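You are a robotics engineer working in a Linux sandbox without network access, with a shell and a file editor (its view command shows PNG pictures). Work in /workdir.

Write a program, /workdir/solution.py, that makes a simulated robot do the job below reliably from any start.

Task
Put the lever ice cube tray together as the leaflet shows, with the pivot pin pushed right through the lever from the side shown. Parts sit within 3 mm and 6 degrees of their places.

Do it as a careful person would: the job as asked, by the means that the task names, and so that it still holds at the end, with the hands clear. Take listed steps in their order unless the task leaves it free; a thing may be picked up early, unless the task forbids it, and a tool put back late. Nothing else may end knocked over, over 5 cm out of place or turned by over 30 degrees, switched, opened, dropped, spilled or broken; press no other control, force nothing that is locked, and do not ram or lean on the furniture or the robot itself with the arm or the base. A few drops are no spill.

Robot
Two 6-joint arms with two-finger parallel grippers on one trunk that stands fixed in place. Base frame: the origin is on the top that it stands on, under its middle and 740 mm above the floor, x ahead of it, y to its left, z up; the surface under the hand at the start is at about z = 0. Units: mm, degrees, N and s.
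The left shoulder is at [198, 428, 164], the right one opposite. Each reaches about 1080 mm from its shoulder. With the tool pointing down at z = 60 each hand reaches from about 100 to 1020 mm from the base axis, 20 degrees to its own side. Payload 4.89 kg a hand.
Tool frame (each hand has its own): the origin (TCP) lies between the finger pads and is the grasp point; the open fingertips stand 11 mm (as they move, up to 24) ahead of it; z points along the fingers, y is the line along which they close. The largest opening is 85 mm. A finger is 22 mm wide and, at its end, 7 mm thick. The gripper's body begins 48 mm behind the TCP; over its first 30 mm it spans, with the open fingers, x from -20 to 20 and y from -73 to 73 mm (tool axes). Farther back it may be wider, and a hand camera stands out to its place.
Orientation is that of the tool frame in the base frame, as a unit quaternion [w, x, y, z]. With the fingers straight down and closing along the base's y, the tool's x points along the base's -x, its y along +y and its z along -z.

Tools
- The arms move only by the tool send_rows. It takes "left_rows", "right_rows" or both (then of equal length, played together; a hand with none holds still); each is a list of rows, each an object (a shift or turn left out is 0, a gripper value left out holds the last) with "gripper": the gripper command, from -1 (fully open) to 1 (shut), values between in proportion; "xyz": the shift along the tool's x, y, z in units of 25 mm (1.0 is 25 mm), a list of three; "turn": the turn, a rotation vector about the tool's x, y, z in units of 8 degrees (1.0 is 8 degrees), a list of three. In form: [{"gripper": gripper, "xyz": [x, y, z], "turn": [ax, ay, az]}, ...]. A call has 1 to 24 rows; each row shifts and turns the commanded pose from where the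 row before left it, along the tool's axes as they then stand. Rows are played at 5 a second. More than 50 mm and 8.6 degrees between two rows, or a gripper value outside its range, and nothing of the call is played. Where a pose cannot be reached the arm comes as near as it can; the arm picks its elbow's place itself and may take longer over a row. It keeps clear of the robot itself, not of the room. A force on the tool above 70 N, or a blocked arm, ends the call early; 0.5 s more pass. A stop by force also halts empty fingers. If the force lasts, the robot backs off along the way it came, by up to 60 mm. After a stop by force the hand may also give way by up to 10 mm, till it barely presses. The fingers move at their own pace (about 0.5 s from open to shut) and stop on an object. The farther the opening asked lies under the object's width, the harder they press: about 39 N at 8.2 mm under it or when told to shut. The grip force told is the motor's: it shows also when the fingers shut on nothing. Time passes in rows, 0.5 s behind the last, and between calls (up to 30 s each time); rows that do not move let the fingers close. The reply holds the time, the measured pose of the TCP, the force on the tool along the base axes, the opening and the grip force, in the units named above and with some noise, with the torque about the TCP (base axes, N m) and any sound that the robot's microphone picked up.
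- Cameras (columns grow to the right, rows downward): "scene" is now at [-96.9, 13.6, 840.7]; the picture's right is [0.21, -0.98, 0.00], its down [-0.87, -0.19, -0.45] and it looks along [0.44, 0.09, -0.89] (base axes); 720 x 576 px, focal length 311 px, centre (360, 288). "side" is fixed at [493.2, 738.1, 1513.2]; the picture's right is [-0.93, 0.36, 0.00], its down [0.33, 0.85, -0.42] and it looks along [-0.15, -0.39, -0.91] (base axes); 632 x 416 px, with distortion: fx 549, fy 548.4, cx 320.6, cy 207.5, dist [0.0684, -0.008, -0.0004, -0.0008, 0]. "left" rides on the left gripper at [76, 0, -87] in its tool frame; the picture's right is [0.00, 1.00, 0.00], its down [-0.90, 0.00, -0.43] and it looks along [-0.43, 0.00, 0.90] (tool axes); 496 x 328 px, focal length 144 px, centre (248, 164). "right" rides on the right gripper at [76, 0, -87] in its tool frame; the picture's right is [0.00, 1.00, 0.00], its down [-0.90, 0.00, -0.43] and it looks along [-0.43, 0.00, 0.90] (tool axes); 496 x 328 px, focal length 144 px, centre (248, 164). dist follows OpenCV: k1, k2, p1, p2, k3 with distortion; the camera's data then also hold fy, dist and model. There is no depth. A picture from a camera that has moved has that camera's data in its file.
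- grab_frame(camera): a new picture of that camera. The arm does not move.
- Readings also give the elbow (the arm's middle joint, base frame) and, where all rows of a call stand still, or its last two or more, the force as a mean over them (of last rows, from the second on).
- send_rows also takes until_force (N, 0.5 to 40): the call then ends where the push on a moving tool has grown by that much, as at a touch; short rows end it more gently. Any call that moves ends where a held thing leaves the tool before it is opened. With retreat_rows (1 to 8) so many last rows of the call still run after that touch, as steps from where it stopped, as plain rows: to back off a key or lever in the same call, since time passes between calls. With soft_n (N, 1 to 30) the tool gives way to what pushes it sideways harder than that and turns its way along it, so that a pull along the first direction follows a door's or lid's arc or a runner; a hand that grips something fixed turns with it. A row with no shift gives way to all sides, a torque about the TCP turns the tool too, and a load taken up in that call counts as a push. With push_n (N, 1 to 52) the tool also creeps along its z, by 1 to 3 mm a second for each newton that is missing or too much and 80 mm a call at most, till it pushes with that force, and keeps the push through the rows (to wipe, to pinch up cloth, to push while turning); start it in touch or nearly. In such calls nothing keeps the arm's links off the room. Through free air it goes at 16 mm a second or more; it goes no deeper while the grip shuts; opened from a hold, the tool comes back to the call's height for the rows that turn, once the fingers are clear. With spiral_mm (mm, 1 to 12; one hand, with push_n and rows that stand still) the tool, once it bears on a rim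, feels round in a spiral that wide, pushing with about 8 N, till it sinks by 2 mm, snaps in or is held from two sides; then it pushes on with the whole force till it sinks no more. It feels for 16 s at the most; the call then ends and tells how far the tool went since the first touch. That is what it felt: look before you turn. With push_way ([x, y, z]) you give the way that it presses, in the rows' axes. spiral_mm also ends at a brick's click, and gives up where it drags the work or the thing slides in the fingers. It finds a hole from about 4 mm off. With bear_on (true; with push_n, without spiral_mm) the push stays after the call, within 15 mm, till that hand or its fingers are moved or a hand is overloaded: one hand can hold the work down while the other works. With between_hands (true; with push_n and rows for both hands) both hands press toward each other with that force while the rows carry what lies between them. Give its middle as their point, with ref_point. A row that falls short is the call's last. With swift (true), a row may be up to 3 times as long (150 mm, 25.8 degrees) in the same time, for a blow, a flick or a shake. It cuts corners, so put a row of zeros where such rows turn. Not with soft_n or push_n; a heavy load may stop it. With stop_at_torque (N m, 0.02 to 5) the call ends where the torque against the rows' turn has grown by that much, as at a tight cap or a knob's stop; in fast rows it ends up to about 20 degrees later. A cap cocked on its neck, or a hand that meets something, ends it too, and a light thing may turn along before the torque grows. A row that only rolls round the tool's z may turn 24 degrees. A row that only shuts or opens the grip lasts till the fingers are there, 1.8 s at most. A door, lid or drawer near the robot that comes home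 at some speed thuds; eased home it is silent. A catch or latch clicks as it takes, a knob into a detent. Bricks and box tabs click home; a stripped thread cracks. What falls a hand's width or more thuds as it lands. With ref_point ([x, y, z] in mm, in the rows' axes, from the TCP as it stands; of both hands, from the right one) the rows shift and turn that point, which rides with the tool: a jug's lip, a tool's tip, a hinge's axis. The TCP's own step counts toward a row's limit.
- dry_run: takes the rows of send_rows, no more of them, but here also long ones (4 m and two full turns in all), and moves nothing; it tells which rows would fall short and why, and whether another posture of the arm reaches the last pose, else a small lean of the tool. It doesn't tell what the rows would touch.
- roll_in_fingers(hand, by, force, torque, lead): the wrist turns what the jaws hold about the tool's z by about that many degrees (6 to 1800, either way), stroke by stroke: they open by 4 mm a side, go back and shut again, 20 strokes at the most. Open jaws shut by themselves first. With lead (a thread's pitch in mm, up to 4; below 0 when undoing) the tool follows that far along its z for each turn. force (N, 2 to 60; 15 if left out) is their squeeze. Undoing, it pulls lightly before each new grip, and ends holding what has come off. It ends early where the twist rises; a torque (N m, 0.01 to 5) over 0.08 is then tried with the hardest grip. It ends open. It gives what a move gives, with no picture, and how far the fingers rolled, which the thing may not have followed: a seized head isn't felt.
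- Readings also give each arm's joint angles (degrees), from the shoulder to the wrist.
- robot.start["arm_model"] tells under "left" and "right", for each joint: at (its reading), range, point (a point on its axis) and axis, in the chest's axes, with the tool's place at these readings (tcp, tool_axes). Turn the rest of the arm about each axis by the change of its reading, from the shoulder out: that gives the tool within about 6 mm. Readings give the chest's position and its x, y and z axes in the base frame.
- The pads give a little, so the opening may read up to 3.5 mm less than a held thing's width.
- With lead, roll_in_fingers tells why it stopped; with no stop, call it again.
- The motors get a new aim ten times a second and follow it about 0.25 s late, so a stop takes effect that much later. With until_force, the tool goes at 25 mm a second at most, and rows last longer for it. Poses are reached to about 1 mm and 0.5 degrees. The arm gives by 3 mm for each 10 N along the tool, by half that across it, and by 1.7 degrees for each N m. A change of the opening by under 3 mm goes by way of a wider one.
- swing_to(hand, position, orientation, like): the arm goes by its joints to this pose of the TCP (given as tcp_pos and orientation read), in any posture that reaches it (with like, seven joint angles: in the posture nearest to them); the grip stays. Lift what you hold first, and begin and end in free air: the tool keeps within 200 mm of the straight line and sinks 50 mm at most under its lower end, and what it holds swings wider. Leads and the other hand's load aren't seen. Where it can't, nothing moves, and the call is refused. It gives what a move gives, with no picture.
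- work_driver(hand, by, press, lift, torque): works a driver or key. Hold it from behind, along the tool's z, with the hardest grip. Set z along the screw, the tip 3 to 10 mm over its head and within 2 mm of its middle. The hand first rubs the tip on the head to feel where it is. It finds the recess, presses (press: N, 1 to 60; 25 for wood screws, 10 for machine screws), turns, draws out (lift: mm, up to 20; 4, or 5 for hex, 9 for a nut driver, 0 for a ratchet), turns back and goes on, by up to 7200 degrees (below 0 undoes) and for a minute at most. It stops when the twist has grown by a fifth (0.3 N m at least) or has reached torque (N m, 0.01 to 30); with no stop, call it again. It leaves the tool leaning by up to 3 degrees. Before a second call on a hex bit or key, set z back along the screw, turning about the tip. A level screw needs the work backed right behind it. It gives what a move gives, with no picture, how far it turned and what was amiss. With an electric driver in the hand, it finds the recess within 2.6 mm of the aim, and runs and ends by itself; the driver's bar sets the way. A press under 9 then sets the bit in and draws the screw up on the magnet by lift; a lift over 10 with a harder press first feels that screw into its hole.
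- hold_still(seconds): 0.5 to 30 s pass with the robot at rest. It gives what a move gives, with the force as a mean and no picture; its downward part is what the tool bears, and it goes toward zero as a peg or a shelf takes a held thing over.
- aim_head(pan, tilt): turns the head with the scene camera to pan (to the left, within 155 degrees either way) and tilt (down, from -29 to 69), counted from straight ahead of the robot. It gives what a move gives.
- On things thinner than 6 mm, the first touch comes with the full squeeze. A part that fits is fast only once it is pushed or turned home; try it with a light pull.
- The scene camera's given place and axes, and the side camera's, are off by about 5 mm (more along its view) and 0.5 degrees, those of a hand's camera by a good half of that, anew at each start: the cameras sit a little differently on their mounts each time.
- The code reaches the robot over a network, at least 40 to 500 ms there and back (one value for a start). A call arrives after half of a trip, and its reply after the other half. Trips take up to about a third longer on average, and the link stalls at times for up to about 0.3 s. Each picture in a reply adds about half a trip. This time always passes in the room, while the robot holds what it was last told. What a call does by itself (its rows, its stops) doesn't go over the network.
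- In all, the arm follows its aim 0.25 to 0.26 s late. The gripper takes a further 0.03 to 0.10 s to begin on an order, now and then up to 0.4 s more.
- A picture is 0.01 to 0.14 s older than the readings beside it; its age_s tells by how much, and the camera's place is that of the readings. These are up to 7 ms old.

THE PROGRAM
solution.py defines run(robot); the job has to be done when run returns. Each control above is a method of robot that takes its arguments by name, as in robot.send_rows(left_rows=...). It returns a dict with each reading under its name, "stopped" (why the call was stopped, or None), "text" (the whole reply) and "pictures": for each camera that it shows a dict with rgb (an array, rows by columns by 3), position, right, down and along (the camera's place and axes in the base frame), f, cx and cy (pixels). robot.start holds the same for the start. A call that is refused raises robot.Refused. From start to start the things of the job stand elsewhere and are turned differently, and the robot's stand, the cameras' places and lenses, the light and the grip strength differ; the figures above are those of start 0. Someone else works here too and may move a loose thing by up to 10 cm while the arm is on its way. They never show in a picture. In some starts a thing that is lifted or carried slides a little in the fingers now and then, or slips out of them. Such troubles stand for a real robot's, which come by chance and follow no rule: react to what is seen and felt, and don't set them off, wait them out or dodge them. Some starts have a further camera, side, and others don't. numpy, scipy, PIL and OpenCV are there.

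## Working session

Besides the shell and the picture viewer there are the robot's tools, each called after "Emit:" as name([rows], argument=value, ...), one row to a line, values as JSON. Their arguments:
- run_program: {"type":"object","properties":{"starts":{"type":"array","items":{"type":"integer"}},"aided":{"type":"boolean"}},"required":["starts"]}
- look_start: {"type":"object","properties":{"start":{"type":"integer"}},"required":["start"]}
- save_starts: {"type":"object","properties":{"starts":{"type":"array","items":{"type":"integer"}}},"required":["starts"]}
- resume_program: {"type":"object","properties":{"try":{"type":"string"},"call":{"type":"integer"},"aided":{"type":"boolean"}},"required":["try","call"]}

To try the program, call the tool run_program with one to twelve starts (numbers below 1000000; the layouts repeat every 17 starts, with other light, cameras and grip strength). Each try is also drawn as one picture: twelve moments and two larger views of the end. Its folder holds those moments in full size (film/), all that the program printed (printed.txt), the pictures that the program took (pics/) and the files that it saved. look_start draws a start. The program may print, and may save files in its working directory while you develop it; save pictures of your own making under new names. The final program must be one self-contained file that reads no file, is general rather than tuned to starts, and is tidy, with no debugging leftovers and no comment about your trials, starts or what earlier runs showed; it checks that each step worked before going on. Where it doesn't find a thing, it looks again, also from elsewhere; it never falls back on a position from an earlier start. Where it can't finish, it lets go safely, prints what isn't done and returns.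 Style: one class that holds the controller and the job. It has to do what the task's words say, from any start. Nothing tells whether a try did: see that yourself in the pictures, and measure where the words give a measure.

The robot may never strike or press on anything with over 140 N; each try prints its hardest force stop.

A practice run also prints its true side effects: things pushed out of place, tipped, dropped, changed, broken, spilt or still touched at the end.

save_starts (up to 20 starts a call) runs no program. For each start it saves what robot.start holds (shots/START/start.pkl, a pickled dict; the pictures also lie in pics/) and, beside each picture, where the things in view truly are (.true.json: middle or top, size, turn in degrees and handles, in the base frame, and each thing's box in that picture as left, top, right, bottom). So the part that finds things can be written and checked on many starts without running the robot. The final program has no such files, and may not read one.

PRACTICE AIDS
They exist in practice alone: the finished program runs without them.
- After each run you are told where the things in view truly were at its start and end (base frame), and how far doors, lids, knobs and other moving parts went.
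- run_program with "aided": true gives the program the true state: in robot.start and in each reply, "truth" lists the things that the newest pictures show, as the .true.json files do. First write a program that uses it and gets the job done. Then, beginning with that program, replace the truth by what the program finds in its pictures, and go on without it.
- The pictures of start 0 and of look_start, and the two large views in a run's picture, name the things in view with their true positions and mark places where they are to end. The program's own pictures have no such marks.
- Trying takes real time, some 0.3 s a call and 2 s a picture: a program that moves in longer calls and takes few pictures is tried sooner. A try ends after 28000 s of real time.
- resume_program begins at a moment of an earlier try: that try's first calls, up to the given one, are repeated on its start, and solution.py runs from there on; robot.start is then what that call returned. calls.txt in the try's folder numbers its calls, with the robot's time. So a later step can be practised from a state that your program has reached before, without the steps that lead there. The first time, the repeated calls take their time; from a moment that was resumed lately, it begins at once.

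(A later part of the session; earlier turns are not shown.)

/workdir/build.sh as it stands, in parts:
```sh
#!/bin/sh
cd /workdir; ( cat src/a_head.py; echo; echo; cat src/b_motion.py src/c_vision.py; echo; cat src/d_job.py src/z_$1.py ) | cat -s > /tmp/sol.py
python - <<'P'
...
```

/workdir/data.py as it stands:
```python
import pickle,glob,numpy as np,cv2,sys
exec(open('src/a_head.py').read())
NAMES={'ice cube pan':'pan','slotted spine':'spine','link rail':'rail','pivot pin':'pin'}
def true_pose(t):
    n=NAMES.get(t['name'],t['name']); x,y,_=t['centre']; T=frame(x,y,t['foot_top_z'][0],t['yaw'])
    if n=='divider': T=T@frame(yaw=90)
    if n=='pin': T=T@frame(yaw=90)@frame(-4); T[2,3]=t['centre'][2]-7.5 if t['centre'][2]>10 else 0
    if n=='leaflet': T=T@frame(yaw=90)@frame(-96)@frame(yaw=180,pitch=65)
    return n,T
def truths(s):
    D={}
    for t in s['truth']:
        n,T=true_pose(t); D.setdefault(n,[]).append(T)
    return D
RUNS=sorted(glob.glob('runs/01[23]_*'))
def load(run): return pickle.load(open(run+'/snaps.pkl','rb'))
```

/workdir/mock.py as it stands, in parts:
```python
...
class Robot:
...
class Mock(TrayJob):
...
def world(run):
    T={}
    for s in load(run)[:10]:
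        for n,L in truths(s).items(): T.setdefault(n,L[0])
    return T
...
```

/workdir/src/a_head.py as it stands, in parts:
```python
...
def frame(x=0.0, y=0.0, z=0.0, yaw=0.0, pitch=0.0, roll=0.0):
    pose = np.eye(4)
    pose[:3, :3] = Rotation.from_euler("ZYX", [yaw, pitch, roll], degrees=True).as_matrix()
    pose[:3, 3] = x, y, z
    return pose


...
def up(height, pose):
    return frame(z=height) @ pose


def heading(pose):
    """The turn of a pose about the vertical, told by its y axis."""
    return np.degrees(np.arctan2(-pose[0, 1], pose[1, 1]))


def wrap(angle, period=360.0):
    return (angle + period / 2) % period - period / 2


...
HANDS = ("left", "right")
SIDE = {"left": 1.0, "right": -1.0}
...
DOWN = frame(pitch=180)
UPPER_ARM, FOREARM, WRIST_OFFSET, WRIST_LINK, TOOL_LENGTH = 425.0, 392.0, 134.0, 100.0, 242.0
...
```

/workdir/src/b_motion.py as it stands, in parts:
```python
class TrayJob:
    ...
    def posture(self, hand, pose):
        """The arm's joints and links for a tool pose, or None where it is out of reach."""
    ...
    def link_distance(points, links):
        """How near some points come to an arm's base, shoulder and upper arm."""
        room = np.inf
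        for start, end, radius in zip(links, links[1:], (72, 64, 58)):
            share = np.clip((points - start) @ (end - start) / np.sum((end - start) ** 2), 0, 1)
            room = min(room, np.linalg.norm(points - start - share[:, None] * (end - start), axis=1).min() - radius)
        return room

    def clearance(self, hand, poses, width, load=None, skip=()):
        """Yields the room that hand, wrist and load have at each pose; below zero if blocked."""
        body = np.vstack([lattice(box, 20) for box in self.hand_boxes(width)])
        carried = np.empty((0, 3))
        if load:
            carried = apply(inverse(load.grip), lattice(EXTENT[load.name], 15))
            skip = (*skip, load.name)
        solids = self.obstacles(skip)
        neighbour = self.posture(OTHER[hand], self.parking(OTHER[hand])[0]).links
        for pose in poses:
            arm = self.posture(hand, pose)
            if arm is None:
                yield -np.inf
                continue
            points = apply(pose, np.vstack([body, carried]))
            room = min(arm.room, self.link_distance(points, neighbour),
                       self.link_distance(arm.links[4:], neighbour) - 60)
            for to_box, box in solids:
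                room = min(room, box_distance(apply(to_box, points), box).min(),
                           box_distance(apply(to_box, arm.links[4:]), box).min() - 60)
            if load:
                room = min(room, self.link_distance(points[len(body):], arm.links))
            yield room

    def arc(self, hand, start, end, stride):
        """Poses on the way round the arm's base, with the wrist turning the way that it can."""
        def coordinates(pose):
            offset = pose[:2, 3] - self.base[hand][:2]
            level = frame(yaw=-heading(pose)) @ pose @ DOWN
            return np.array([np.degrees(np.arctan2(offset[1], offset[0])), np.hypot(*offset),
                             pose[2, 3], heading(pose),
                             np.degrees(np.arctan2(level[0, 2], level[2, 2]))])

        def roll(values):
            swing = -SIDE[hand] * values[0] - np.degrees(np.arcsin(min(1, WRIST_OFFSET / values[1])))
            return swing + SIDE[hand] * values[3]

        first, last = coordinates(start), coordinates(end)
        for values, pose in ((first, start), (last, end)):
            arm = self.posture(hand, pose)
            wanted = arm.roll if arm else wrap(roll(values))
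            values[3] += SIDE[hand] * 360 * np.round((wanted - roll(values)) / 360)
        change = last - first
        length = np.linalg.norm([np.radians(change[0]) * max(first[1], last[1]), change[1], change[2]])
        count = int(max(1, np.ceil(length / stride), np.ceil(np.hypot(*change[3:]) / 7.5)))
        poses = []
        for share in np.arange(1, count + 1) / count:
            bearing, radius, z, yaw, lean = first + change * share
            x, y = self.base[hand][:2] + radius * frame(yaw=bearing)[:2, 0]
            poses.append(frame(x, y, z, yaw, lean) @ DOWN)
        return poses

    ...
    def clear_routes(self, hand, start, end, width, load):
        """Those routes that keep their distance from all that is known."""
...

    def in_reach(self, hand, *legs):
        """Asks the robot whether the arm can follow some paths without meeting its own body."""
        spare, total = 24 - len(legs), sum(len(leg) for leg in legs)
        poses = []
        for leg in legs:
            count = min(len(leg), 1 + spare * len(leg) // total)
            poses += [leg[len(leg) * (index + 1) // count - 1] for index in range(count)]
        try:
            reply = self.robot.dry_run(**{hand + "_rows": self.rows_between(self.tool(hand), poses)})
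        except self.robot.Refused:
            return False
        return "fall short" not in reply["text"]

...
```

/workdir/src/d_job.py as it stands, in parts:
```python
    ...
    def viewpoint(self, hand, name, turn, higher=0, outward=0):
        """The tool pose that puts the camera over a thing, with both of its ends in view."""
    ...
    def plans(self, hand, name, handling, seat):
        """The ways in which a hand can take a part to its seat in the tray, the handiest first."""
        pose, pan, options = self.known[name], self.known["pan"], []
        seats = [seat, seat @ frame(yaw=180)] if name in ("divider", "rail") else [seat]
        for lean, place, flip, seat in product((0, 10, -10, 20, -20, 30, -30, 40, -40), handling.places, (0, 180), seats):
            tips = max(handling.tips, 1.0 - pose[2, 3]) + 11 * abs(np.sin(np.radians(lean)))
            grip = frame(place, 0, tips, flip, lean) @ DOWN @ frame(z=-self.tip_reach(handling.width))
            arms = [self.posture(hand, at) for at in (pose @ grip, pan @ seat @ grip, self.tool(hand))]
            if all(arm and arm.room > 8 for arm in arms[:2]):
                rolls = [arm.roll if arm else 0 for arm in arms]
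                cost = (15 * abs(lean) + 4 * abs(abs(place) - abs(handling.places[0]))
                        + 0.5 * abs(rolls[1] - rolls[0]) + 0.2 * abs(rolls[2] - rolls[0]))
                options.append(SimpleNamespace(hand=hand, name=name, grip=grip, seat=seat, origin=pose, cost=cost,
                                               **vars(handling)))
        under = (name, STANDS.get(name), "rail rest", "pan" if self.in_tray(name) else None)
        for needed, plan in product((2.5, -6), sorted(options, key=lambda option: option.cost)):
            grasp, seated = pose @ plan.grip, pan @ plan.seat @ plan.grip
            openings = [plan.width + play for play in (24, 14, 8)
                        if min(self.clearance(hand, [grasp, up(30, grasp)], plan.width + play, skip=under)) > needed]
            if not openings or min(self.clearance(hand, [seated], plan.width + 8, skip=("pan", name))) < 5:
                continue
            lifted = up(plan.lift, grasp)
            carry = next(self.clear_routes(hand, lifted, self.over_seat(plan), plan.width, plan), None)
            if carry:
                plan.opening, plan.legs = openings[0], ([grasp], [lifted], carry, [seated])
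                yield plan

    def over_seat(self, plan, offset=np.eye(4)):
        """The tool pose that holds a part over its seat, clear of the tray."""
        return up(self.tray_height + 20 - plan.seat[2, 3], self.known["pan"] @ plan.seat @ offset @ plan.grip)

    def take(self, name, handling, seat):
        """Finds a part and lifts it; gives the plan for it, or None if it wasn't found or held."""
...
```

```bash
cd /workdir && (timeout 200 python mock.py 13 14 15 16 > /tmp/m2.txt 2>&1 &) ; cat > dbg3.py <<'E'
from mock import *
n,name,seat=12,'lever',frame(15.5,0,47)
run=[r for r in RUNS if int(r.split('start')[1])%17==n][0]
print(run,[l for l in open(run+'/log.txt') if l.startswith('lever grip')])
r=Robot(); r.start=pickle.load(open(f'shots/{n}/start.pkl','rb'))
j=Mock(r); W=world(run); j.known={k:v for k,v in W.items() if k not in('spine','divider','rail')}; j.tray_height=66
print({k:(v[:2,3],round(heading(v))) for k,v in j.known.items()})
for h in HANDS:
    print(h,'view',[[round(float(min(j.clearance(h,[j.viewpoint(h,name,t,a,b)],85))),0) for t in(0,90,180,270)] for a,b in((0,0),(50,60),(120,120))])
    for lean,place,flip in product((0,20,-20,30,-30,40,-40),(-4,26,-34,-56,70),(0,180)):
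        g=frame(place,0,1.5+11*abs(np.sin(np.radians(lean))),flip,lean)@DOWN@frame(z=-24); P=W[name]@g; a=j.posture(h,P)
        if not a or a.room<0: continue
        L=SimpleNamespace(name=name,grip=g); c=np.array(list(j.clearance(h,[P,up(30,P)],34,skip=(name,'rail rest'))))
        if c.min()<-10: continue
        t=time.time(); path=next(j.clear_routes(h,up(40,P),up(39,W['pan']@seat@g),22,L),None); 
        print(lean,place,flip,round(a.room),c,round(min(j.clearance(h,[up(40,P)],22,L))),[round(float(min(j.clearance(h,[W['pan']@frame(yaw=y)@seat@g],30,skip=('pan',name)))),0) for y in(0,180)],path is not None,round(time.time()-t,1))
E
timeout 200 python dbg3.py; sleep 20; cat /tmp/m2.txt
```

```text
runs/013_start29 ['lever grip [18.  0. 29.] [-0.87  0.   -0.5 ]\n']
{'pan': (array([224.,   4.]), -89), 'lever': (array([  -8., -258.]), -22), 'pin': (array([319.1, -16.3]), -10), 'divider stand': (array([259., 331.]), -80), 'leaflet': (array([495.1,  -9.4]), -178), 'rail rest': (array([ 218., -297.]), -112), 'spine stand': (array([ 398., -301.]), -72)}
left view [[14.0, -7.0, 50.0, -14.0], [-17.0, 47.0, 20.0, -30.0], [-45.0, 25.0, 9.0, -inf]]
0 -4 0 223 [41.2 41.2] 40 [64.0, 66.0] True 0.1
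0 -4 180 113 [40.5 40.5] 40 [62.0, 67.0] True 0.4
0 26 0 220 [27.5 27.5] 28 [64.0, 71.0] True 0.2
0 26 180 109 [27.5 27.5] 28 [58.0, 79.0] True 0.2
0 -34 0 218 [50.4 50.4] 40 [69.0, 61.0] False 0.4
0 -34 180 118 [50.4 50.4] 40 [67.0, 64.0] False 0.7
0 -56 0 214 [42. 42.] 40 [78.0, 58.0] False 0.4
0 -56 180 122 [42. 42.] 40 [71.0, 64.0] False 0.6
0 70 0 205 [-0.4 -0.4] 0 [80.0, 81.0] False 0.4
0 70 180 103 [-0.4 -0.4] 0 [52.0, 92.0] False 0.5
20 -4 0 195 [14.  16.6] 18 [64.0, 72.0] False 0.5
20 -4 180 126 [28.2 28.2] 28 [67.0, 67.0] False 0.9
20 26 0 182 [ 1.5 -0.4] -2 [68.0, 77.0] False 0.4
20 26 180 120 [39.6 39.6] 40 [64.0, 77.0] False 0.8
20 -34 0 206 [29.2 31.6] 34 [68.0, 66.0] True 0.3
20 -34 180 131 [17.1 17.1] 17 [74.0, 64.0] False 0.9
20 -56 0 214 [38.1 40.2] 40 [77.0, 64.0] True 0.1
20 -56 180 135 [9. 9.] 9 [78.0, 68.0] False 0.6
20 70 180 113 [15.3 15.3] 15 [61.0, 99.0] False 0.5
-20 -4 0 210 [28.2 28.2] 28 [67.0, 49.0] False 0.3
-20 -4 180 97 [14.  16.6] 18 [47.0, 72.0] False 0.8
-20 26 0 216 [39.6 39.6] 40 [64.0, 53.0] False 0.4
-20 26 180 93 [ 2.8 -0.4] -2 [44.0, 64.0] False 0.5
-20 -34 0 205 [17.1 17.1] 17 [74.0, 46.0] False 0.3
-20 -34 180 101 [29.2 31.6] 34 [50.0, 66.0] False 0.8
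-20 -56 0 201 [9. 9.] 9 [65.0, 44.0] False 0.3
-20 -56 180 104 [43.9 43.9] 40 [53.0, 64.0] False 0.7
-20 70 0 223 [15.3 15.3] 15 [79.0, 60.0] False 0.4
30 -4 0 175 [-3.6 -8.9] -11 [63.0, 56.0] False 0.4
30 -4 180 130 [13.5 13.5] 13 [67.0, 66.0] False 0.6
30 26 180 125 [24.8 24.8] 25 [63.0, 76.0] False 0.8
30 -34 0 188 [14.8 16.3] 17 [68.0, 66.0] False 0.5
30 -34 180 136 [2.4 2.4] 2 [50.0, 64.0] False 0.4
30 -56 0 197 [20.1 27.7] 29 [75.0, 63.0] False 0.6
30 -56 180 140 [-5.6 -5.6] -6 [32.0, 69.0] False 0.4
30 70 180 117 [23. 23.] 24 [64.0, 96.0] False 0.8
-30 -4 0 206 [13.5 13.5] 13 [67.0, 41.0] False 0.3
-30 -4 180 87 [-3.6 -8.9] -11 [39.0, 56.0] False 0.6
-30 26 0 211 [24.8 24.8] 25 [63.0, 44.0] False 0.3
-30 -34 0 200 [2.4 2.4] 2 [50.0, 38.0] False 0.2
-30 -34 180 91 [14.8 16.3] 17 [42.0, 66.0] False 0.7
-30 -56 0 196 [-5.6 -5.6] -6 [32.0, 36.0] False 0.2
-30 -56 180 94 [20.1 27.7] 29 [44.0, 63.0] False 0.9
-30 70 0 219 [23. 23.] 24 [76.0, 49.0] False 0.4
40 -4 180 134 [0.4 0.4] 0 [34.0, 66.0] False 0.4
40 26 180 127 [11.8 11.8] 12 [62.0, 71.0] False 0.5
40 -56 0 178 [-3.3  8.9] 7 [71.0, 61.0] False 0.4
40 70 180 118 [29. 29.] 29 [66.0, 89.0] False 0.7
-40 -4 0 202 [0.4 0.4] 0 [34.0, 32.0] False 0.2
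-40 26 0 209 [11.8 11.8] 12 [62.0, 35.0] False 0.2
-40 -56 180 82 [-3.3  8.9] 7 [35.0, 61.0] False 0.6
-40 70 0 218 [29. 29.] 29 [71.0, 39.0] False 0.3
right view [[27.0, 49.0, 33.0, -inf], [84.0, 14.0, 79.0, 20.0], [50.0, -26.0, 24.0, 37.0]]
20 -4 180 3 [ 2.6 24.6] 32 [67.0, 67.0] False 0.7
20 -34 180 29 [28.7 48.3] 40 [74.0, 64.0] False 0.8
20 -56 180 48 [48.3 66.5] 40 [82.0, 68.0] False 0.8
-20 -4 0 3 [ 2.6 24.6] 32 [52.0, 67.0] False 0.7
-20 -34 0 29 [28.7 48.3] 40 [48.0, 64.0] False 0.8
-20 -56 0 48 [48.3 66.5] 40 [46.0, 68.0] False 0.8
30 -4 180 38 [38.3 56.3] 40 [67.0, 66.0] False 0.6
30 26 180 10 [ 9.8 29.9] 37 [63.0, 76.0] False 0.6
30 -34 180 67 [67.  83.2] 40 [76.0, 60.0] False 0.6
30 -56 180 88 [88.1 92.2] 40 [70.0, 42.0] False 0.7
-30 -4 0 38 [38.3 56.3] 40 [43.0, 66.0] False 0.6
-30 26 0 10 [ 9.8 29.9] 37 [46.0, 76.0] False 0.6
-30 -34 0 67 [67.  76.3] 40 [40.0, 60.0] False 0.7
-30 -56 0 70 [70.2 70.2] 40 [39.0, 42.0] False 0.7
40 -4 180 75 [74.8 89.1] 40 [67.0, 44.0] False 0.6
40 26 180 44 [44.3 60.1] 40 [63.0, 71.0] False 0.6
40 -34 180 105 [86.2 86.2] 40 [60.0, 17.0] False 0.6
40 -56 180 127 [78. 78.] 40 [38.0, -0.0] False 0.6
-40 -4 0 67 [67. 67.] 40 [34.0, 44.0] False 0.6
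-40 26 0 44 [44.3 60.1] 40 [37.0, 71.0] False 0.6
-40 -34 0 59 [59.4 59.4] 40 [32.0, 17.0] False 0.6
-40 -56 0 55 [54.7 54.7] 40 [25.0, -0.0] False 0.6
The tray is assembled.
13 sim 421 cpu 7 rspi ldiv ldiv ldiv ldiv10 ldiv10 ldiv10 rrai rlev20 rpin {}
The tray is assembled.
14 sim 436 cpu 50 rspi ldiv ldiv ldiv ldiv ldiv10 ldiv10 rrai10 llev lpin {'insp': 1}
```

```bash
cd /workdir && cat /tmp/m2.txt | tail -4; python - <<'E'
p='src/b_motion.py'; s=open(p).read()
a=s.index('    def arc('); b=s.index('    def in_reach(')
s=s[:a]+'''    def polar(self, hand, pose):
        """A tool pose as bearing and distance from the arm's base, height, twist and lean."""
        offset = pose[:2, 3] - self.base[hand][:2]
        bearing, radius = np.degrees(np.arctan2(offset[1], offset[0])), np.hypot(*offset)
        level = frame(yaw=-heading(pose)) @ pose @ DOWN
        slant = np.degrees(np.arcsin(min(1, WRIST_OFFSET / radius)))
        arm = self.posture(hand, pose)
        rolled = SIDE[hand] * ((arm.roll if arm else 0) + slant)
        return np.array([bearing, radius, pose[2, 3], rolled + wrap(heading(pose) - bearing - rolled),
                         np.degrees(np.arctan2(level[0, 2], level[2, 2]))])

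    def arc(self, hand, first, last, stride):
        """Evenly spaced poses on the way between two polar poses."""
        change = last - first
        length = np.linalg.norm([np.radians(change[0]) * max(first[1], last[1]), change[1], change[2]])
        count = int(max(1, np.ceil(length / stride), np.ceil(np.hypot(change[0] + change[3], change[4]) / 7.5)))
        bearing, radius, z, twist, lean = np.linspace(first, last, count + 1)[1:].T
        poses = np.tile(np.eye(4), (count, 1, 1))
        poses[:, :3, :3] = Rotation.from_euler("ZY", np.c_[bearing + twist, lean], degrees=True).as_matrix()
        poses[:, :3, 3] = np.c_[radius * np.cos(np.radians(bearing)), radius * np.sin(np.radians(bearing)), z]
        poses[:, :2, 3] += self.base[hand][:2]
        return list(poses @ DOWN)

    def clear_routes(self, hand, start, end, width, load):
        """Yields ways by up to two via poses that keep clear of all that is known, the shortest first."""
        at_start, at_end = self.clearance(hand, [start, end], width, load)
        if at_end < 3:
            return
        first, last = self.polar(hand, start), self.polar(hand, end)
        top = max(first[2], last[2])
        nodes = [first, last]
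        for swing, radius, z, turn in product((0, 0.35, 0.65, 1), (None, 310, 420), (None, top, top + 45, 350), (0, 0.5, 1)):
            via = first + (last - first) * [swing, swing, swing, turn, turn]
            via[1:3] = radius or via[1], z or via[2]
            nodes.append(via)
        nodes = np.array(nodes)
        lengths = np.linalg.norm((nodes[:, None] - nodes) * [7, 1, 1, 1.2, 3], axis=-1)
        lengths += 30 * (lengths > 0)
        order = np.argsort((lengths[0][:, None] + lengths + lengths[1]).ravel(), kind="stable")
        checked = {}

        def free(a, b, margin):
            if a != b and (a, b, margin) not in checked:
                poses = self.arc(hand, nodes[a], nodes[b], 16)[::-1]
                poses = poses[::4] + poses[2::4] + poses[1::2]
                places = np.array(poses)[:, :3, 3]
                needed = np.minimum(at_start - 2 + 0.4 * np.linalg.norm(places - start[:3, 3], axis=1),
                                    at_end - 2 + 0.4 * np.linalg.norm(places - end[:3, 3], axis=1))
                rooms = self.clearance(hand, poses, width, load)
                checked[a, b, margin] = all(room >= min(need, margin) for room, need in zip(rooms, needed))
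            return a == b or checked[a, b, margin]

        for margin, budget in ((16, 260), (7, 420)):
            used = set()
            for a, b in zip(*np.divmod(order, len(nodes))):
                if len(checked) > budget:
                    break
                stops = list(dict.fromkeys((0, a, b, 1)))
                if a == 1 or b == 0 or used & set(stops[1:-1] or [0]):
                    continue
                if free(0, a, margin) and free(b, 1, margin) and free(a, b, margin):
                    used |= {n for via in stops[1:-1] or [0] for n in np.flatnonzero(lengths[via] < 110)}
                    yield [pose for ends in zip(stops, stops[1:])
                           for pose in self.arc(hand, *nodes[list(ends)], 28.0 if load else 40.0)]

'''+s[b:]
s=s.replace('''            if load:
                room = min(room, self.link_distance(points[len(body):], arm.links))
''','''            if load:
                room = min(room, self.link_distance(points[len(body):], arm.links))
''').replace('''            room = min(arm.room, self.link_distance(points, neighbour),
''','''            room = min(arm.room, self.link_distance(points, neighbour), self.link_distance(points, arm.links) + 8,
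''')
open(p,'w').write(s)
p='src/d_job.py'; s=open(p).read()
s=s.replace('''        for needed, plan in product(''','''        dead_ends = 0
        for needed, plan in product(''').replace('''                yield plan

''','''                yield plan
            else:
                dead_ends += 1
                if dead_ends == 4:
                    return

''')
open(p,'w').write(s)
E
(timeout 500 python mock.py 0 1 2 3 4 5 6 7 8 > /tmp/m1.txt 2>&1 &); timeout 500 python mock.py 9 10 12 13 14 15 16 | grep -v assembled; sleep 5; grep -v assembled /tmp/m1.txt
```

```text
The tray is assembled.
13 sim 421 cpu 7 rspi ldiv ldiv ldiv ldiv10 ldiv10 ldiv10 rrai rlev20 rpin {}
The tray is assembled.
14 sim 436 cpu 50 rspi ldiv ldiv ldiv ldiv ldiv10 ldiv10 rrai10 llev lpin {'insp': 1}
9 sim 424 cpu 22 rspi ldiv ldiv ldiv ldiv ldiv ldiv rrai rlev-10 rpin {'insp': 2}
10 sim 422 cpu 46 rspi ldiv ldiv ldiv ldiv ldiv ldiv rrai rlev rpin {'<gen': 2, 'feel': 3, 'insp': 1}
12 sim 423 cpu 36 rspi ldiv ldiv ldiv10 ldiv10 ldiv10 ldiv10 rrai10 llev lpin {}
13 sim 426 cpu 12 rspi ldiv ldiv ldiv ldiv10 ldiv10 ldiv10 rrai rlev30 rpin {'insp': 2}
14 sim 408 cpu 21 rspi ldiv ldiv ldiv ldiv ldiv10 ldiv10 rrai10 rlev10 rpin {}
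15 sim 477 cpu 72 rspi rdiv40 ldiv ldiv ldiv ldiv ldiv rrai llev10 lpin {'insp': 13, 'feel': 6, 'take': 1}
16 sim 411 cpu 14 rspi rdiv ldiv ldiv ldiv ldiv ldiv rrai rlev30 rpin {'insp': 2}
0 sim 410 cpu 19 rspi ldiv ldiv ldiv ldiv ldiv ldiv rrai rlev-10 rpin {}
1 sim 415 cpu 33 rspi ldiv10 ldiv10 ldiv10 ldiv10 ldiv10 ldiv10 rrai rlev10 rpin {'<gen': 2, 'insp': 1}
2 sim 423 cpu 14 rspi ldiv ldiv ldiv ldiv10 ldiv10 ldiv rrai rlev10 rpin {}
4 sim 408 cpu 14 rspi ldiv ldiv ldiv ldiv ldiv ldiv rrai rlev rpin40 {'take': 1}
5 sim 417 cpu 11 rspi ldiv ldiv ldiv ldiv ldiv ldiv rrai rlev20 rpin {'<gen': 2, 'insp': 2}
8 sim 403 cpu 13 rspi ldiv ldiv ldiv ldiv ldiv ldiv rrai rlev10 rpin {}
3 sim 414 cpu 18 rspi ldiv ldiv ldiv ldiv ldiv ldiv rrai rlev20 rpin {'insp': 1}
6 sim 420 cpu 16 rspi ldiv ldiv ldiv ldiv ldiv10 ldiv10 rrai rlev20 rpin {'insp': 2}
7 sim 408 cpu 17 rspi ldiv10 ldiv10 ldiv10 ldiv10 ldiv10 ldiv rrai10 rlev10 rpin {}
```

```bash
cd /workdir && cat build.sh && cat src/a_head.py src/b_motion.py
```

```text
#!/bin/sh
cd /workdir; ( cat src/a_head.py; echo; echo; cat src/b_motion.py src/c_vision.py; echo; cat src/d_job.py src/z_$1.py ) | cat -s > /tmp/sol.py
python - <<'P'
import re
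s=open('/tmp/sol.py').read()
s=re.sub(r'\n\n(def |class |# The robot\.)',r'\n\n\n\1',s)
open('/workdir/solution.py','w').write(s)
P
python -m py_compile solution.py && wc -l solution.py
"""Assembles the lever ice cube tray: spine, six dividers, link rail, lever, pivot pin.

Units are mm, degrees and N. Poses are 4 x 4 matrices. A part's frame has x along its
length, y the way the fingers close on it and z up from its foot. The tray's frame is the
pan's, with x toward the spine's post.
"""
from itertools import islice, product
from types import SimpleNamespace

import cv2
import numpy as np
from scipy.ndimage import maximum_filter1d
from scipy.spatial.transform import Rotation


def frame(x=0.0, y=0.0, z=0.0, yaw=0.0, pitch=0.0, roll=0.0):
    pose = np.eye(4)
    pose[:3, :3] = Rotation.from_euler("ZYX", [yaw, pitch, roll], degrees=True).as_matrix()
    pose[:3, 3] = x, y, z
    return pose


def inverse(pose):
    return np.linalg.inv(pose)


def apply(pose, points):
    return np.asarray(points, float) @ pose[:3, :3].T + pose[:3, 3]


def up(height, pose):
    return frame(z=height) @ pose


def heading(pose):
    """The turn of a pose about the vertical, told by its y axis."""
    return np.degrees(np.arctan2(-pose[0, 1], pose[1, 1]))


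def wrap(angle, period=360.0):
    return (angle + period / 2) % period - period / 2


def gap(a, b):
    """Distance and angle between two poses."""
    step = inverse(a) @ b
    return np.linalg.norm(step[:3, 3]), np.degrees(Rotation.from_matrix(step[:3, :3]).magnitude())


def lattice(box, spacing):
    """Points that fill a box (x0, x1, y0, y1, z0, z1)."""
    axes = [np.linspace(lo, hi, int(np.ceil((hi - lo) / spacing)) + 1)
            for lo, hi in zip(box[::2], box[1::2])]
    return np.stack(np.meshgrid(*axes, indexing="ij"), -1).reshape(-1, 3)


def ramp(value, low, high):
    return np.clip((value - low) / (high - low), 0, 1)


def nudge(step):
    """The pose of a small shift and rotation vector."""
    pose = frame(*step[:3])
    pose[:3, :3] = Rotation.from_rotvec(step[3:], degrees=True).as_matrix()
    return pose


def mirrored(*strokes):
    """Strokes together with their mirror images across the part's long axis."""
    return [(x0, sign * y0, x1, sign * y1, *rest) for x0, y0, x1, y1, *rest in strokes for sign in (1, -1)]


def box_distance(points, box):
    outside = np.maximum(np.array(box[::2]) - points, points - np.array(box[1::2]))
    return np.linalg.norm(np.maximum(outside, 0), axis=-1) + np.minimum(outside.max(-1), 0)


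# The robot.
HANDS = ("left", "right")
SIDE = {"left": 1.0, "right": -1.0}
OTHER = {"left": "right", "right": "left"}
DOWN = frame(pitch=180)
UPPER_ARM, FOREARM, WRIST_OFFSET, WRIST_LINK, TOOL_LENGTH = 425.0, 392.0, 134.0, 100.0, 242.0
CAMERA = frame(76.4, 0, -86.6) @ frame(pitch=-25.42) @ frame(yaw=90)
WORK_AREA = (-150, 850, -750, 750)
OVERVIEWS = (((380, 330, 110), (330, 130, 160)), ((300, 230, 200), (400, 20, 110)), ((400, 480, 150), (260, 40, 90)))
TRUNK = [(-60, 60, -60, 60, 0, 100), (-140, 50, -45, 45, 80, 135), (-250, 10, -35, 35, 100, 900)]

# The parts: their outer boxes and their places in the tray.
SLOTS = (-85.0, -51.0, -17.0, 17.0, 51.0, 85.0)
STAND_SLOTS = (-105.0, -63.0, -21.0, 21.0, 63.0, 105.0)
FLOOR, PIVOT_X = 4.0, 107.5
EXTENT = {
    "pan": (-125, 125, -52, 52, 0, 38),
    "spine": (-121, 121, -1.3, 1.3, 0, 62),
    "divider": (-47.5, 47.5, -1.3, 1.3, 0, 48),
    "rail": (-96, 96, -15, 15, 0, 11),
    "lever": (-103, 103, -15, 15, 0, 19),
    "pin": (-16, 24, -7.5, 7.5, 0, 15),
    "spine stand": (-80, 80, -20, 20, 0, 16),
    "divider stand": (-125, 125, -50, 50, 0, 54),
    "rail rest": (-73, 73, -25, 25, 0, 15),
    "leaflet": (-295, 0, -210, 210, -120, 0),
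}
RESTING = {"rail": frame(z=12), "leaflet": frame(pitch=65)}
STANDS = {"spine": "spine stand", "divider": "divider stand"}
STAND_FLOOR = 5.3

# How a part is handled: its width between the fingers, the places along it and the height
# of the fingertips where it is held, how far it is lifted straight up, and how far above
# its seat it begins to engage.
HANDLING = {
    "spine": SimpleNamespace(width=2.6, places=(7,), tips=4.0, lift=40, entry=36),
    "divider": SimpleNamespace(width=2.6, places=(0,), tips=27.0, lift=66, entry=34),
    "rail": SimpleNamespace(width=30, places=(0, 34, -34), tips=-7.0, lift=35, entry=17),
    "lever": SimpleNamespace(width=22, places=(-4, 26, -34, -56, 70), tips=1.5, lift=40, entry=19),
    "pin": SimpleNamespace(width=15, places=(-16,), tips=1.0, lift=50, entry=20),
}
BESIDE_POST = SimpleNamespace(width=2.6, places=(-21, 21), tips=20.0, lift=66, entry=34)
NUDGES = ((0, 0), (-1.5, 0), (1.5, 0), (0, 1), (0, -1), (-3.5, 0), (3.5, 0), (-6, 0), (6, 0))
PIN_NUDGES = ((0, 0), (0, 1.8), (1.5, 0), (-1.5, 0), (0, -1.5), (0, 3.5))
TOUCHES = {"spine": [(108, 3.5, 62), (-100, 3.5, 32)], "divider": [(0, 3.5, 48)],
           "rail": [(0, 0, 6)], "lever": [(-15, 0, 17)]}

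# How things look. A patch is a colour, a rectangle (x0, x1, y0, y1, z) and the width of
# the border beyond which the table shows. A stroke (x0, y0, x1, y1, z, width) is an edge,
# or a thin line if it has a width.
TABLE_TINT = (-0.23, 0.14)
PATCHES = {
    "pan": ("grey", (-120, 120, -47, 47, 38), 12),
    "spine stand": ("wood", (-77, 77, -17, 17, 9), 9),
    "divider stand": ("wood", (-121, 121, -32, 32, 17), 10),
    "rail": ("yellow", (-93, 93, -12, 12, 9), 8),
    "lever": ("red", (-100, 100, -7, 7, 15), 9),
    "pin": ("dark", (-13, -3, -4.5, 4.5, 9), 8),
    "leaflet": ("white", (-287, -10, -200, 200, 0), 22),
}
STROKES = {
    "pan": mirrored((-120, 50.45, 120, 50.45, 37.7, -2)) + [(x, -47, x, 47, 37.7, -2) for x in (-123.6, 123.6)],
    "spine": [(x0, 0, x1, 0, z, 2.6) for x0, x1, z in ((-119, -90, 32), (-80, 80, 32), (100, 116.5, 62))]
    + [(x, -.4, x, .4, z, 0) for x, z in ((-119.6, 32), (99, 62), (117.1, 62))]
    + [(x + side, -.4, x + side, .4, 32, 0) for x in SLOTS for side in (-3.3, 3.3)],
    "divider": [(-47, 0, -11, 0, 32, 2.6), (11, 0, 47, 0, 32, 2.6), (-6, 0, 6, 0, 48, 2.6)]
    + [(x, -.4, x, .4, 32, 0) for x in (-47.7, 47.7)],
    "rail": mirrored((-95, 15, 95, 15, 11, 0), (96, 11, 96, 14, 11, 0), (-96, 11, -96, 14, 11, 0))
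    + [(x, -8, x, 8, 6, 4.5) for x in SLOTS],
    "lever": mirrored((-101, 10.7, 80, 10.7, 16, 0), (83, 7.3, 102, 7.3, 19, 0), (103.3, 3.5, 103.3, 6, 19, 0))
    + [(-102.7, -8, -102.7, 8, 17, 0), (83, 0, 102, 0, 19, 4.4), (81.8, -1, 81.8, 1, 17, 0)],
    "pin": mirrored((-14, 7.5, -2, 7.5, 10, 0), (0, 4, 0, 6, 12, 0))
    + [(-16, -4, -16, 4, 14, 0), (3, 0, 20, 0, 7.5, 5), (24, -.4, 24, .4, 7.5, 0)],
}
FOUND = {"pan": 0.6, "spine stand": 0.55, "divider stand": 0.48, "rail": 0.42, "lever": 0.42, "pin": 0.45,
         "leaflet": 0.48}
FITTED = {"pan": 0.5, "spine": 0.62, "divider": 0.6, "rail": 0.5, "lever": 0.38, "pin": 0.42}
VOIDS = {
    "pan": mirrored((127, 50.45, 139, 50.45, 37.7, -2), (-139, 50.45, -127, 50.45, 37.7, -2)),
    "spine": [(-134, 0, -121, 0, 32, 2.6), (118.5, 0, 130, 0, 62, 2.6)],
    "divider": [(-61, 0, -49, 0, 32, 2.6), (49, 0, 61, 0, 32, 2.6)],
    "lever": mirrored((-116, 10.7, -104, 10.7, 16, 0), (84, 10.7, 100, 10.7, 16, 0), (105, 7.3, 116, 7.3, 19, 0)),
}
class TrayJob:
    def __init__(self, robot):
        self.robot = robot
        self.state = dict(robot.start)
        chest = np.array(self.state["chest position"], float)
        self.base = {h: chest + self.state["arm_model"][h]["point"][0] for h in HANDS}
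        self.mount = {h: CAMERA for h in HANDS}
        self.load = {h: None for h in HANDS}
        self.calibrated = set()
        self.known = {}
        self.perch = {"spine": frame(z=STAND_FLOOR)}
        self.stand_slots = []
        self.tray_height = EXTENT["pan"][5]
        self.pivot_shift = 0.0

    # ------------------------------------------------------------------ readings and moves

    def call(self, control, **arguments):
        reply = getattr(self.robot, control)(**arguments)
        self.state.update(reply)
        return reply

    def tool(self, hand):
        w, x, y, z = self.state[hand + "_orientation"]
        pose = frame(*self.state[hand + "_tcp_pos"])
        pose[:3, :3] = Rotation.from_quat([x, y, z, w]).as_matrix()
        return pose

    def width(self, hand):
        return self.state[hand + "_width"]

    @staticmethod
    def tip_reach(width):
        """How far the fingertips stand ahead of the TCP at an opening."""
        return np.sqrt(57.15 ** 2 - (width / 2 - 6.2) ** 2) - 33.0

    @staticmethod
    def rows_between(start, poses):
        rows = []
        for pose in poses:
            step = inverse(start) @ pose
            turn = Rotation.from_matrix(step[:3, :3]).as_rotvec(degrees=True)
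            rows.append({"xyz": (step[:3, 3] / 25).tolist(), "turn": (turn / 8).tolist()})
            start = pose
        return rows

    @staticmethod
    def line(start, end, stride):
        """Evenly spaced poses on the straight way to end."""
        distance, angle = gap(start, end)
        count = int(max(1, np.ceil(distance / stride), np.ceil(angle / 7)))
        turn = Rotation.from_matrix(start[:3, :3].T @ end[:3, :3]).as_rotvec()
        poses = []
        for share in np.arange(1, count + 1) / count:
            pose = start + (end - start) * share
            pose[:3, :3] = start[:3, :3] @ Rotation.from_rotvec(turn * share).as_matrix()
            poses.append(pose)
        return poses

    def follow(self, hand, poses, opening=None, **guard):
        """Plays a path; gives the reason if it was stopped on the way."""
        rows = self.rows_between(self.tool(hand), poses)
        if opening is not None:
            rows[0]["gripper"] = 1 - opening / 42.5
        if not guard:
            rows.append({})
        for first in range(0, len(rows), 24):
            reply = self.call("send_rows", **{hand + "_rows": rows[first:first + 24]}, **guard)
            if reply["stopped"]:
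                return reply["stopped"]
        return None

    def shift(self, hand, target, stride=15.0, opening=None, **guard):
        return self.follow(hand, self.line(self.tool(hand), target, stride), opening, **guard)

    def settle(self, hand, target):
        """Works off what the arm has left of a move through free air."""
        for _ in range(4):
            distance, angle = gap(self.tool(hand), target)
            if distance < 0.45 and angle < 0.27 or self.shift(hand, target):
                break

    def rise(self, hand, height, opening=None):
        return self.shift(hand, up(height, self.tool(hand)), 10 if self.load[hand] else 15, opening)

    def set_opening(self, hand, opening):
        self.call("send_rows", **{hand + "_rows": [{"gripper": 1 - opening / 42.5}]})

    # ------------------------------------------------------------------ reach and clearance

    def posture(self, hand, pose):
        """The arm's joints and links for a tool pose, or None where it is out of reach."""
        mirror = np.array([1.0, -SIDE[hand], 1.0])
        along, across = pose[:3, 2] * mirror, -pose[:3, 0] * mirror
        wrist = (pose[:3, 3] - self.base[hand]) * mirror - TOOL_LENGTH * along
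        radius = np.hypot(*wrist[:2])
        if radius < WRIST_OFFSET + 15:
            return None
        swing = np.arctan2(wrist[1], wrist[0]) - np.arcsin(WRIST_OFFSET / radius)
        ahead = np.array([np.cos(swing), np.sin(swing), 0])
        aside = np.array([-ahead[1], ahead[0], 0])
        link = np.cross(along, aside)
        link /= np.linalg.norm(link)
        knuckle = wrist - WRIST_LINK * link
        span = np.hypot(knuckle @ ahead, knuckle[2])
        roll = np.degrees(np.arctan2(np.cross(link, across) @ along, link @ across))
        if not 120 < span < 810 or abs(along @ aside) > 0.95:
            return None
        lift = np.arctan2(knuckle @ ahead, knuckle[2]) - np.arccos(
            (span ** 2 + UPPER_ARM ** 2 - FOREARM ** 2) / (2 * span * UPPER_ARM))
        elbow = UPPER_ARM * (np.sin(lift) * ahead + [0, 0, np.cos(lift)])
        links = np.array([[0, 0, -120], [0, 0, 0], 150 * aside, elbow + 138 * aside,
                          knuckle - WRIST_OFFSET * aside, knuckle, wrist])
        return SimpleNamespace(roll=roll, links=links * mirror + self.base[hand],
                               room=min(span - 155, 805 - span, 2 * (174 - abs(roll))))

    def hand_boxes(self, width):
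        """Boxes round the fingers, their links, the palm and the camera, in the tool frame."""
        tip, inner = self.tip_reach(width), width / 2
        boxes = [(-38, 38, -45, 45, -150, -62), (-20, 20, -25, 25, -62, -47),
                 (55, 95, -17, 17, -115, -72), (-80, 0, -22, 22, -165, -110)]
        for x, near, far, back, front in ((11, inner, inner + 8, tip - 8, tip),
                                          (11, inner, inner + 14, tip - 38, tip - 8),
                                          (19, inner + 2, inner + 27, tip - 56, tip - 38),
                                          (19, 12, min(73, inner + 39), tip - 72, tip - 56),
                                          (19, 12, max(62, inner + 31), -90, tip - 72)):
            boxes += [(-x, x, near, far, back, front), (-x, x, -far, -near, back, front)]
        return boxes

    def obstacles(self, skip=()):
        solids = [(np.eye(4), box) for box in TRUNK]
        for name, pose in self.known.items():
            if name not in skip:
                solids.append((inverse(pose), EXTENT[name]))
                if name == "pan":
                    solids.append((inverse(pose), (-100, 119, -15, 15, 0, self.tray_height)))
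        return solids

    @staticmethod
    def link_distance(points, links):
        """How near some points come to an arm's base, shoulder and upper arm."""
        room = np.inf
        for start, end, radius in zip(links, links[1:], (72, 64, 58)):
            share = np.clip((points - start) @ (end - start) / np.sum((end - start) ** 2), 0, 1)
            room = min(room, np.linalg.norm(points - start - share[:, None] * (end - start), axis=1).min() - radius)
        return room

    def clearance(self, hand, poses, width, load=None, skip=()):
        """Yields the room that hand, wrist and load have at each pose; below zero if blocked."""
        body = np.vstack([lattice(box, 20) for box in self.hand_boxes(width)])
        carried = np.empty((0, 3))
        if load:
            carried = apply(inverse(load.grip), lattice(EXTENT[load.name], 15))
            skip = (*skip, load.name)
        solids = self.obstacles(skip)
        neighbour = self.posture(OTHER[hand], self.parking(OTHER[hand])[0]).links
        for pose in poses:
            arm = self.posture(hand, pose)
            if arm is None:
                yield -np.inf
                continue
            points = apply(pose, np.vstack([body, carried]))
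            room = min(arm.room, self.link_distance(points, neighbour), self.link_distance(points, arm.links) + 8,
                       self.link_distance(arm.links[4:], neighbour) - 60)
            for to_box, box in solids:
                room = min(room, box_distance(apply(to_box, points), box).min(),
                           box_distance(apply(to_box, arm.links[4:]), box).min() - 60)
            if load:
                room = min(room, self.link_distance(points[len(body):], arm.links))
            yield room

    def polar(self, hand, pose):
        """A tool pose as bearing and distance from the arm's base, height, twist and lean."""
        offset = pose[:2, 3] - self.base[hand][:2]
        bearing, radius = np.degrees(np.arctan2(offset[1], offset[0])), np.hypot(*offset)
        level = frame(yaw=-heading(pose)) @ pose @ DOWN
        slant = np.degrees(np.arcsin(min(1, WRIST_OFFSET / radius)))
        arm = self.posture(hand, pose)
        rolled = SIDE[hand] * ((arm.roll if arm else 0) + slant)
        return np.array([bearing, radius, pose[2, 3], rolled + wrap(heading(pose) - bearing - rolled),
                         np.degrees(np.arctan2(level[0, 2], level[2, 2]))])

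    def arc(self, hand, first, last, stride):
        """Evenly spaced poses on the way between two polar poses."""
        change = last - first
        length = np.linalg.norm([np.radians(change[0]) * max(first[1], last[1]), change[1], change[2]])
        count = int(max(1, np.ceil(length / stride), np.ceil(np.hypot(change[0] + change[3], change[4]) / 7.5)))
        bearing, radius, z, twist, lean = np.linspace(first, last, count + 1)[1:].T
        poses = np.tile(np.eye(4), (count, 1, 1))
        poses[:, :3, :3] = Rotation.from_euler("ZY", np.c_[bearing + twist, lean], degrees=True).as_matrix()
        poses[:, :3, 3] = np.c_[radius * np.cos(np.radians(bearing)), radius * np.sin(np.radians(bearing)), z]
        poses[:, :2, 3] += self.base[hand][:2]
        return list(poses @ DOWN)

    def clear_routes(self, hand, start, end, width, load):
        """Yields ways by up to two via poses that keep clear of all that is known, the shortest first."""
        at_start, at_end = self.clearance(hand, [start, end], width, load)
        if at_end < 3:
            return
        first, last = self.polar(hand, start), self.polar(hand, end)
        top = max(first[2], last[2])
        nodes = [first, last]
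        for swing, radius, z, turn in product((0, 0.35, 0.65, 1), (None, 310, 420), (None, top, top + 45, 350), (0, 0.5, 1)):
            via = first + (last - first) * [swing, swing, swing, turn, turn]
            via[1:3] = radius or via[1], z or via[2]
            nodes.append(via)
        nodes = np.array(nodes)
        lengths = np.linalg.norm((nodes[:, None] - nodes) * [7, 1, 1, 1.2, 3], axis=-1)
        lengths += 30 * (lengths > 0)
        order = np.argsort((lengths[0][:, None] + lengths + lengths[1]).ravel(), kind="stable")
        checked = {}

        def free(a, b, margin):
            if a != b and (a, b, margin) not in checked:
                poses = self.arc(hand, nodes[a], nodes[b], 16)[::-1]
                poses = poses[::4] + poses[2::4] + poses[1::2]
                places = np.array(poses)[:, :3, 3]
                needed = np.minimum(at_start - 2 + 0.4 * np.linalg.norm(places - start[:3, 3], axis=1),
                                    at_end - 2 + 0.4 * np.linalg.norm(places - end[:3, 3], axis=1))
                rooms = self.clearance(hand, poses, width, load)
                checked[a, b, margin] = all(room >= min(need, margin) for room, need in zip(rooms, needed))
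            return a == b or checked[a, b, margin]

        for margin, budget in ((16, 260), (7, 420)):
            used = set()
            for a, b in zip(*np.divmod(order, len(nodes))):
                if len(checked) > budget:
                    break
                stops = list(dict.fromkeys((0, a, b, 1)))
                if a == 1 or b == 0 or used & set(stops[1:-1] or [0]):
                    continue
                if free(0, a, margin) and free(b, 1, margin) and free(a, b, margin):
                    used |= {n for via in stops[1:-1] or [0] for n in np.flatnonzero(lengths[via] < 110)}
                    yield [pose for ends in zip(stops, stops[1:])
                           for pose in self.arc(hand, *nodes[list(ends)], 28.0 if load else 40.0)]

    def in_reach(self, hand, *legs):
        """Asks the robot whether the arm can follow some paths without meeting its own body."""
        spare, total = 24 - len(legs), sum(len(leg) for leg in legs)
        poses = []
        for leg in legs:
            count = min(len(leg), 1 + spare * len(leg) // total)
            poses += [leg[len(leg) * (index + 1) // count - 1] for index in range(count)]
        try:
            reply = self.robot.dry_run(**{hand + "_rows": self.rows_between(self.tool(hand), poses)})
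        except self.robot.Refused:
            return False
        return "fall short" not in reply["text"]

    def go(self, hand, target, opening=None, then=()):
        """Moves through free air; False if there is no clear way there and on along the paths in then."""
        width = max(self.width(hand), opening or 0)
        for path in islice(self.clear_routes(hand, self.tool(hand), target, width, self.load[hand]), 4):
            if self.in_reach(hand, path, *then):
                if self.follow(hand, path, opening):
                    self.rise(hand, 20)
                    return False
                return gap(self.tool(hand), target)[0] < 8
        return False

    @staticmethod
    def parking(hand):
        return [frame(260, SIDE[hand] * 790, 320, SIDE[hand] * yaw) @ DOWN for yaw in (60, 150, -30)]

    def park(self, hand):
        """Takes a hand out to its own side, clear of the work and of the other arm."""
        for spot in 2 * self.parking(hand):
            if np.linalg.norm((self.tool(hand) - spot)[:3, 3]) < 20 or self.go(hand, spot):
                return
        raise RuntimeError(f"the {hand} hand finds no clear way aside")
```

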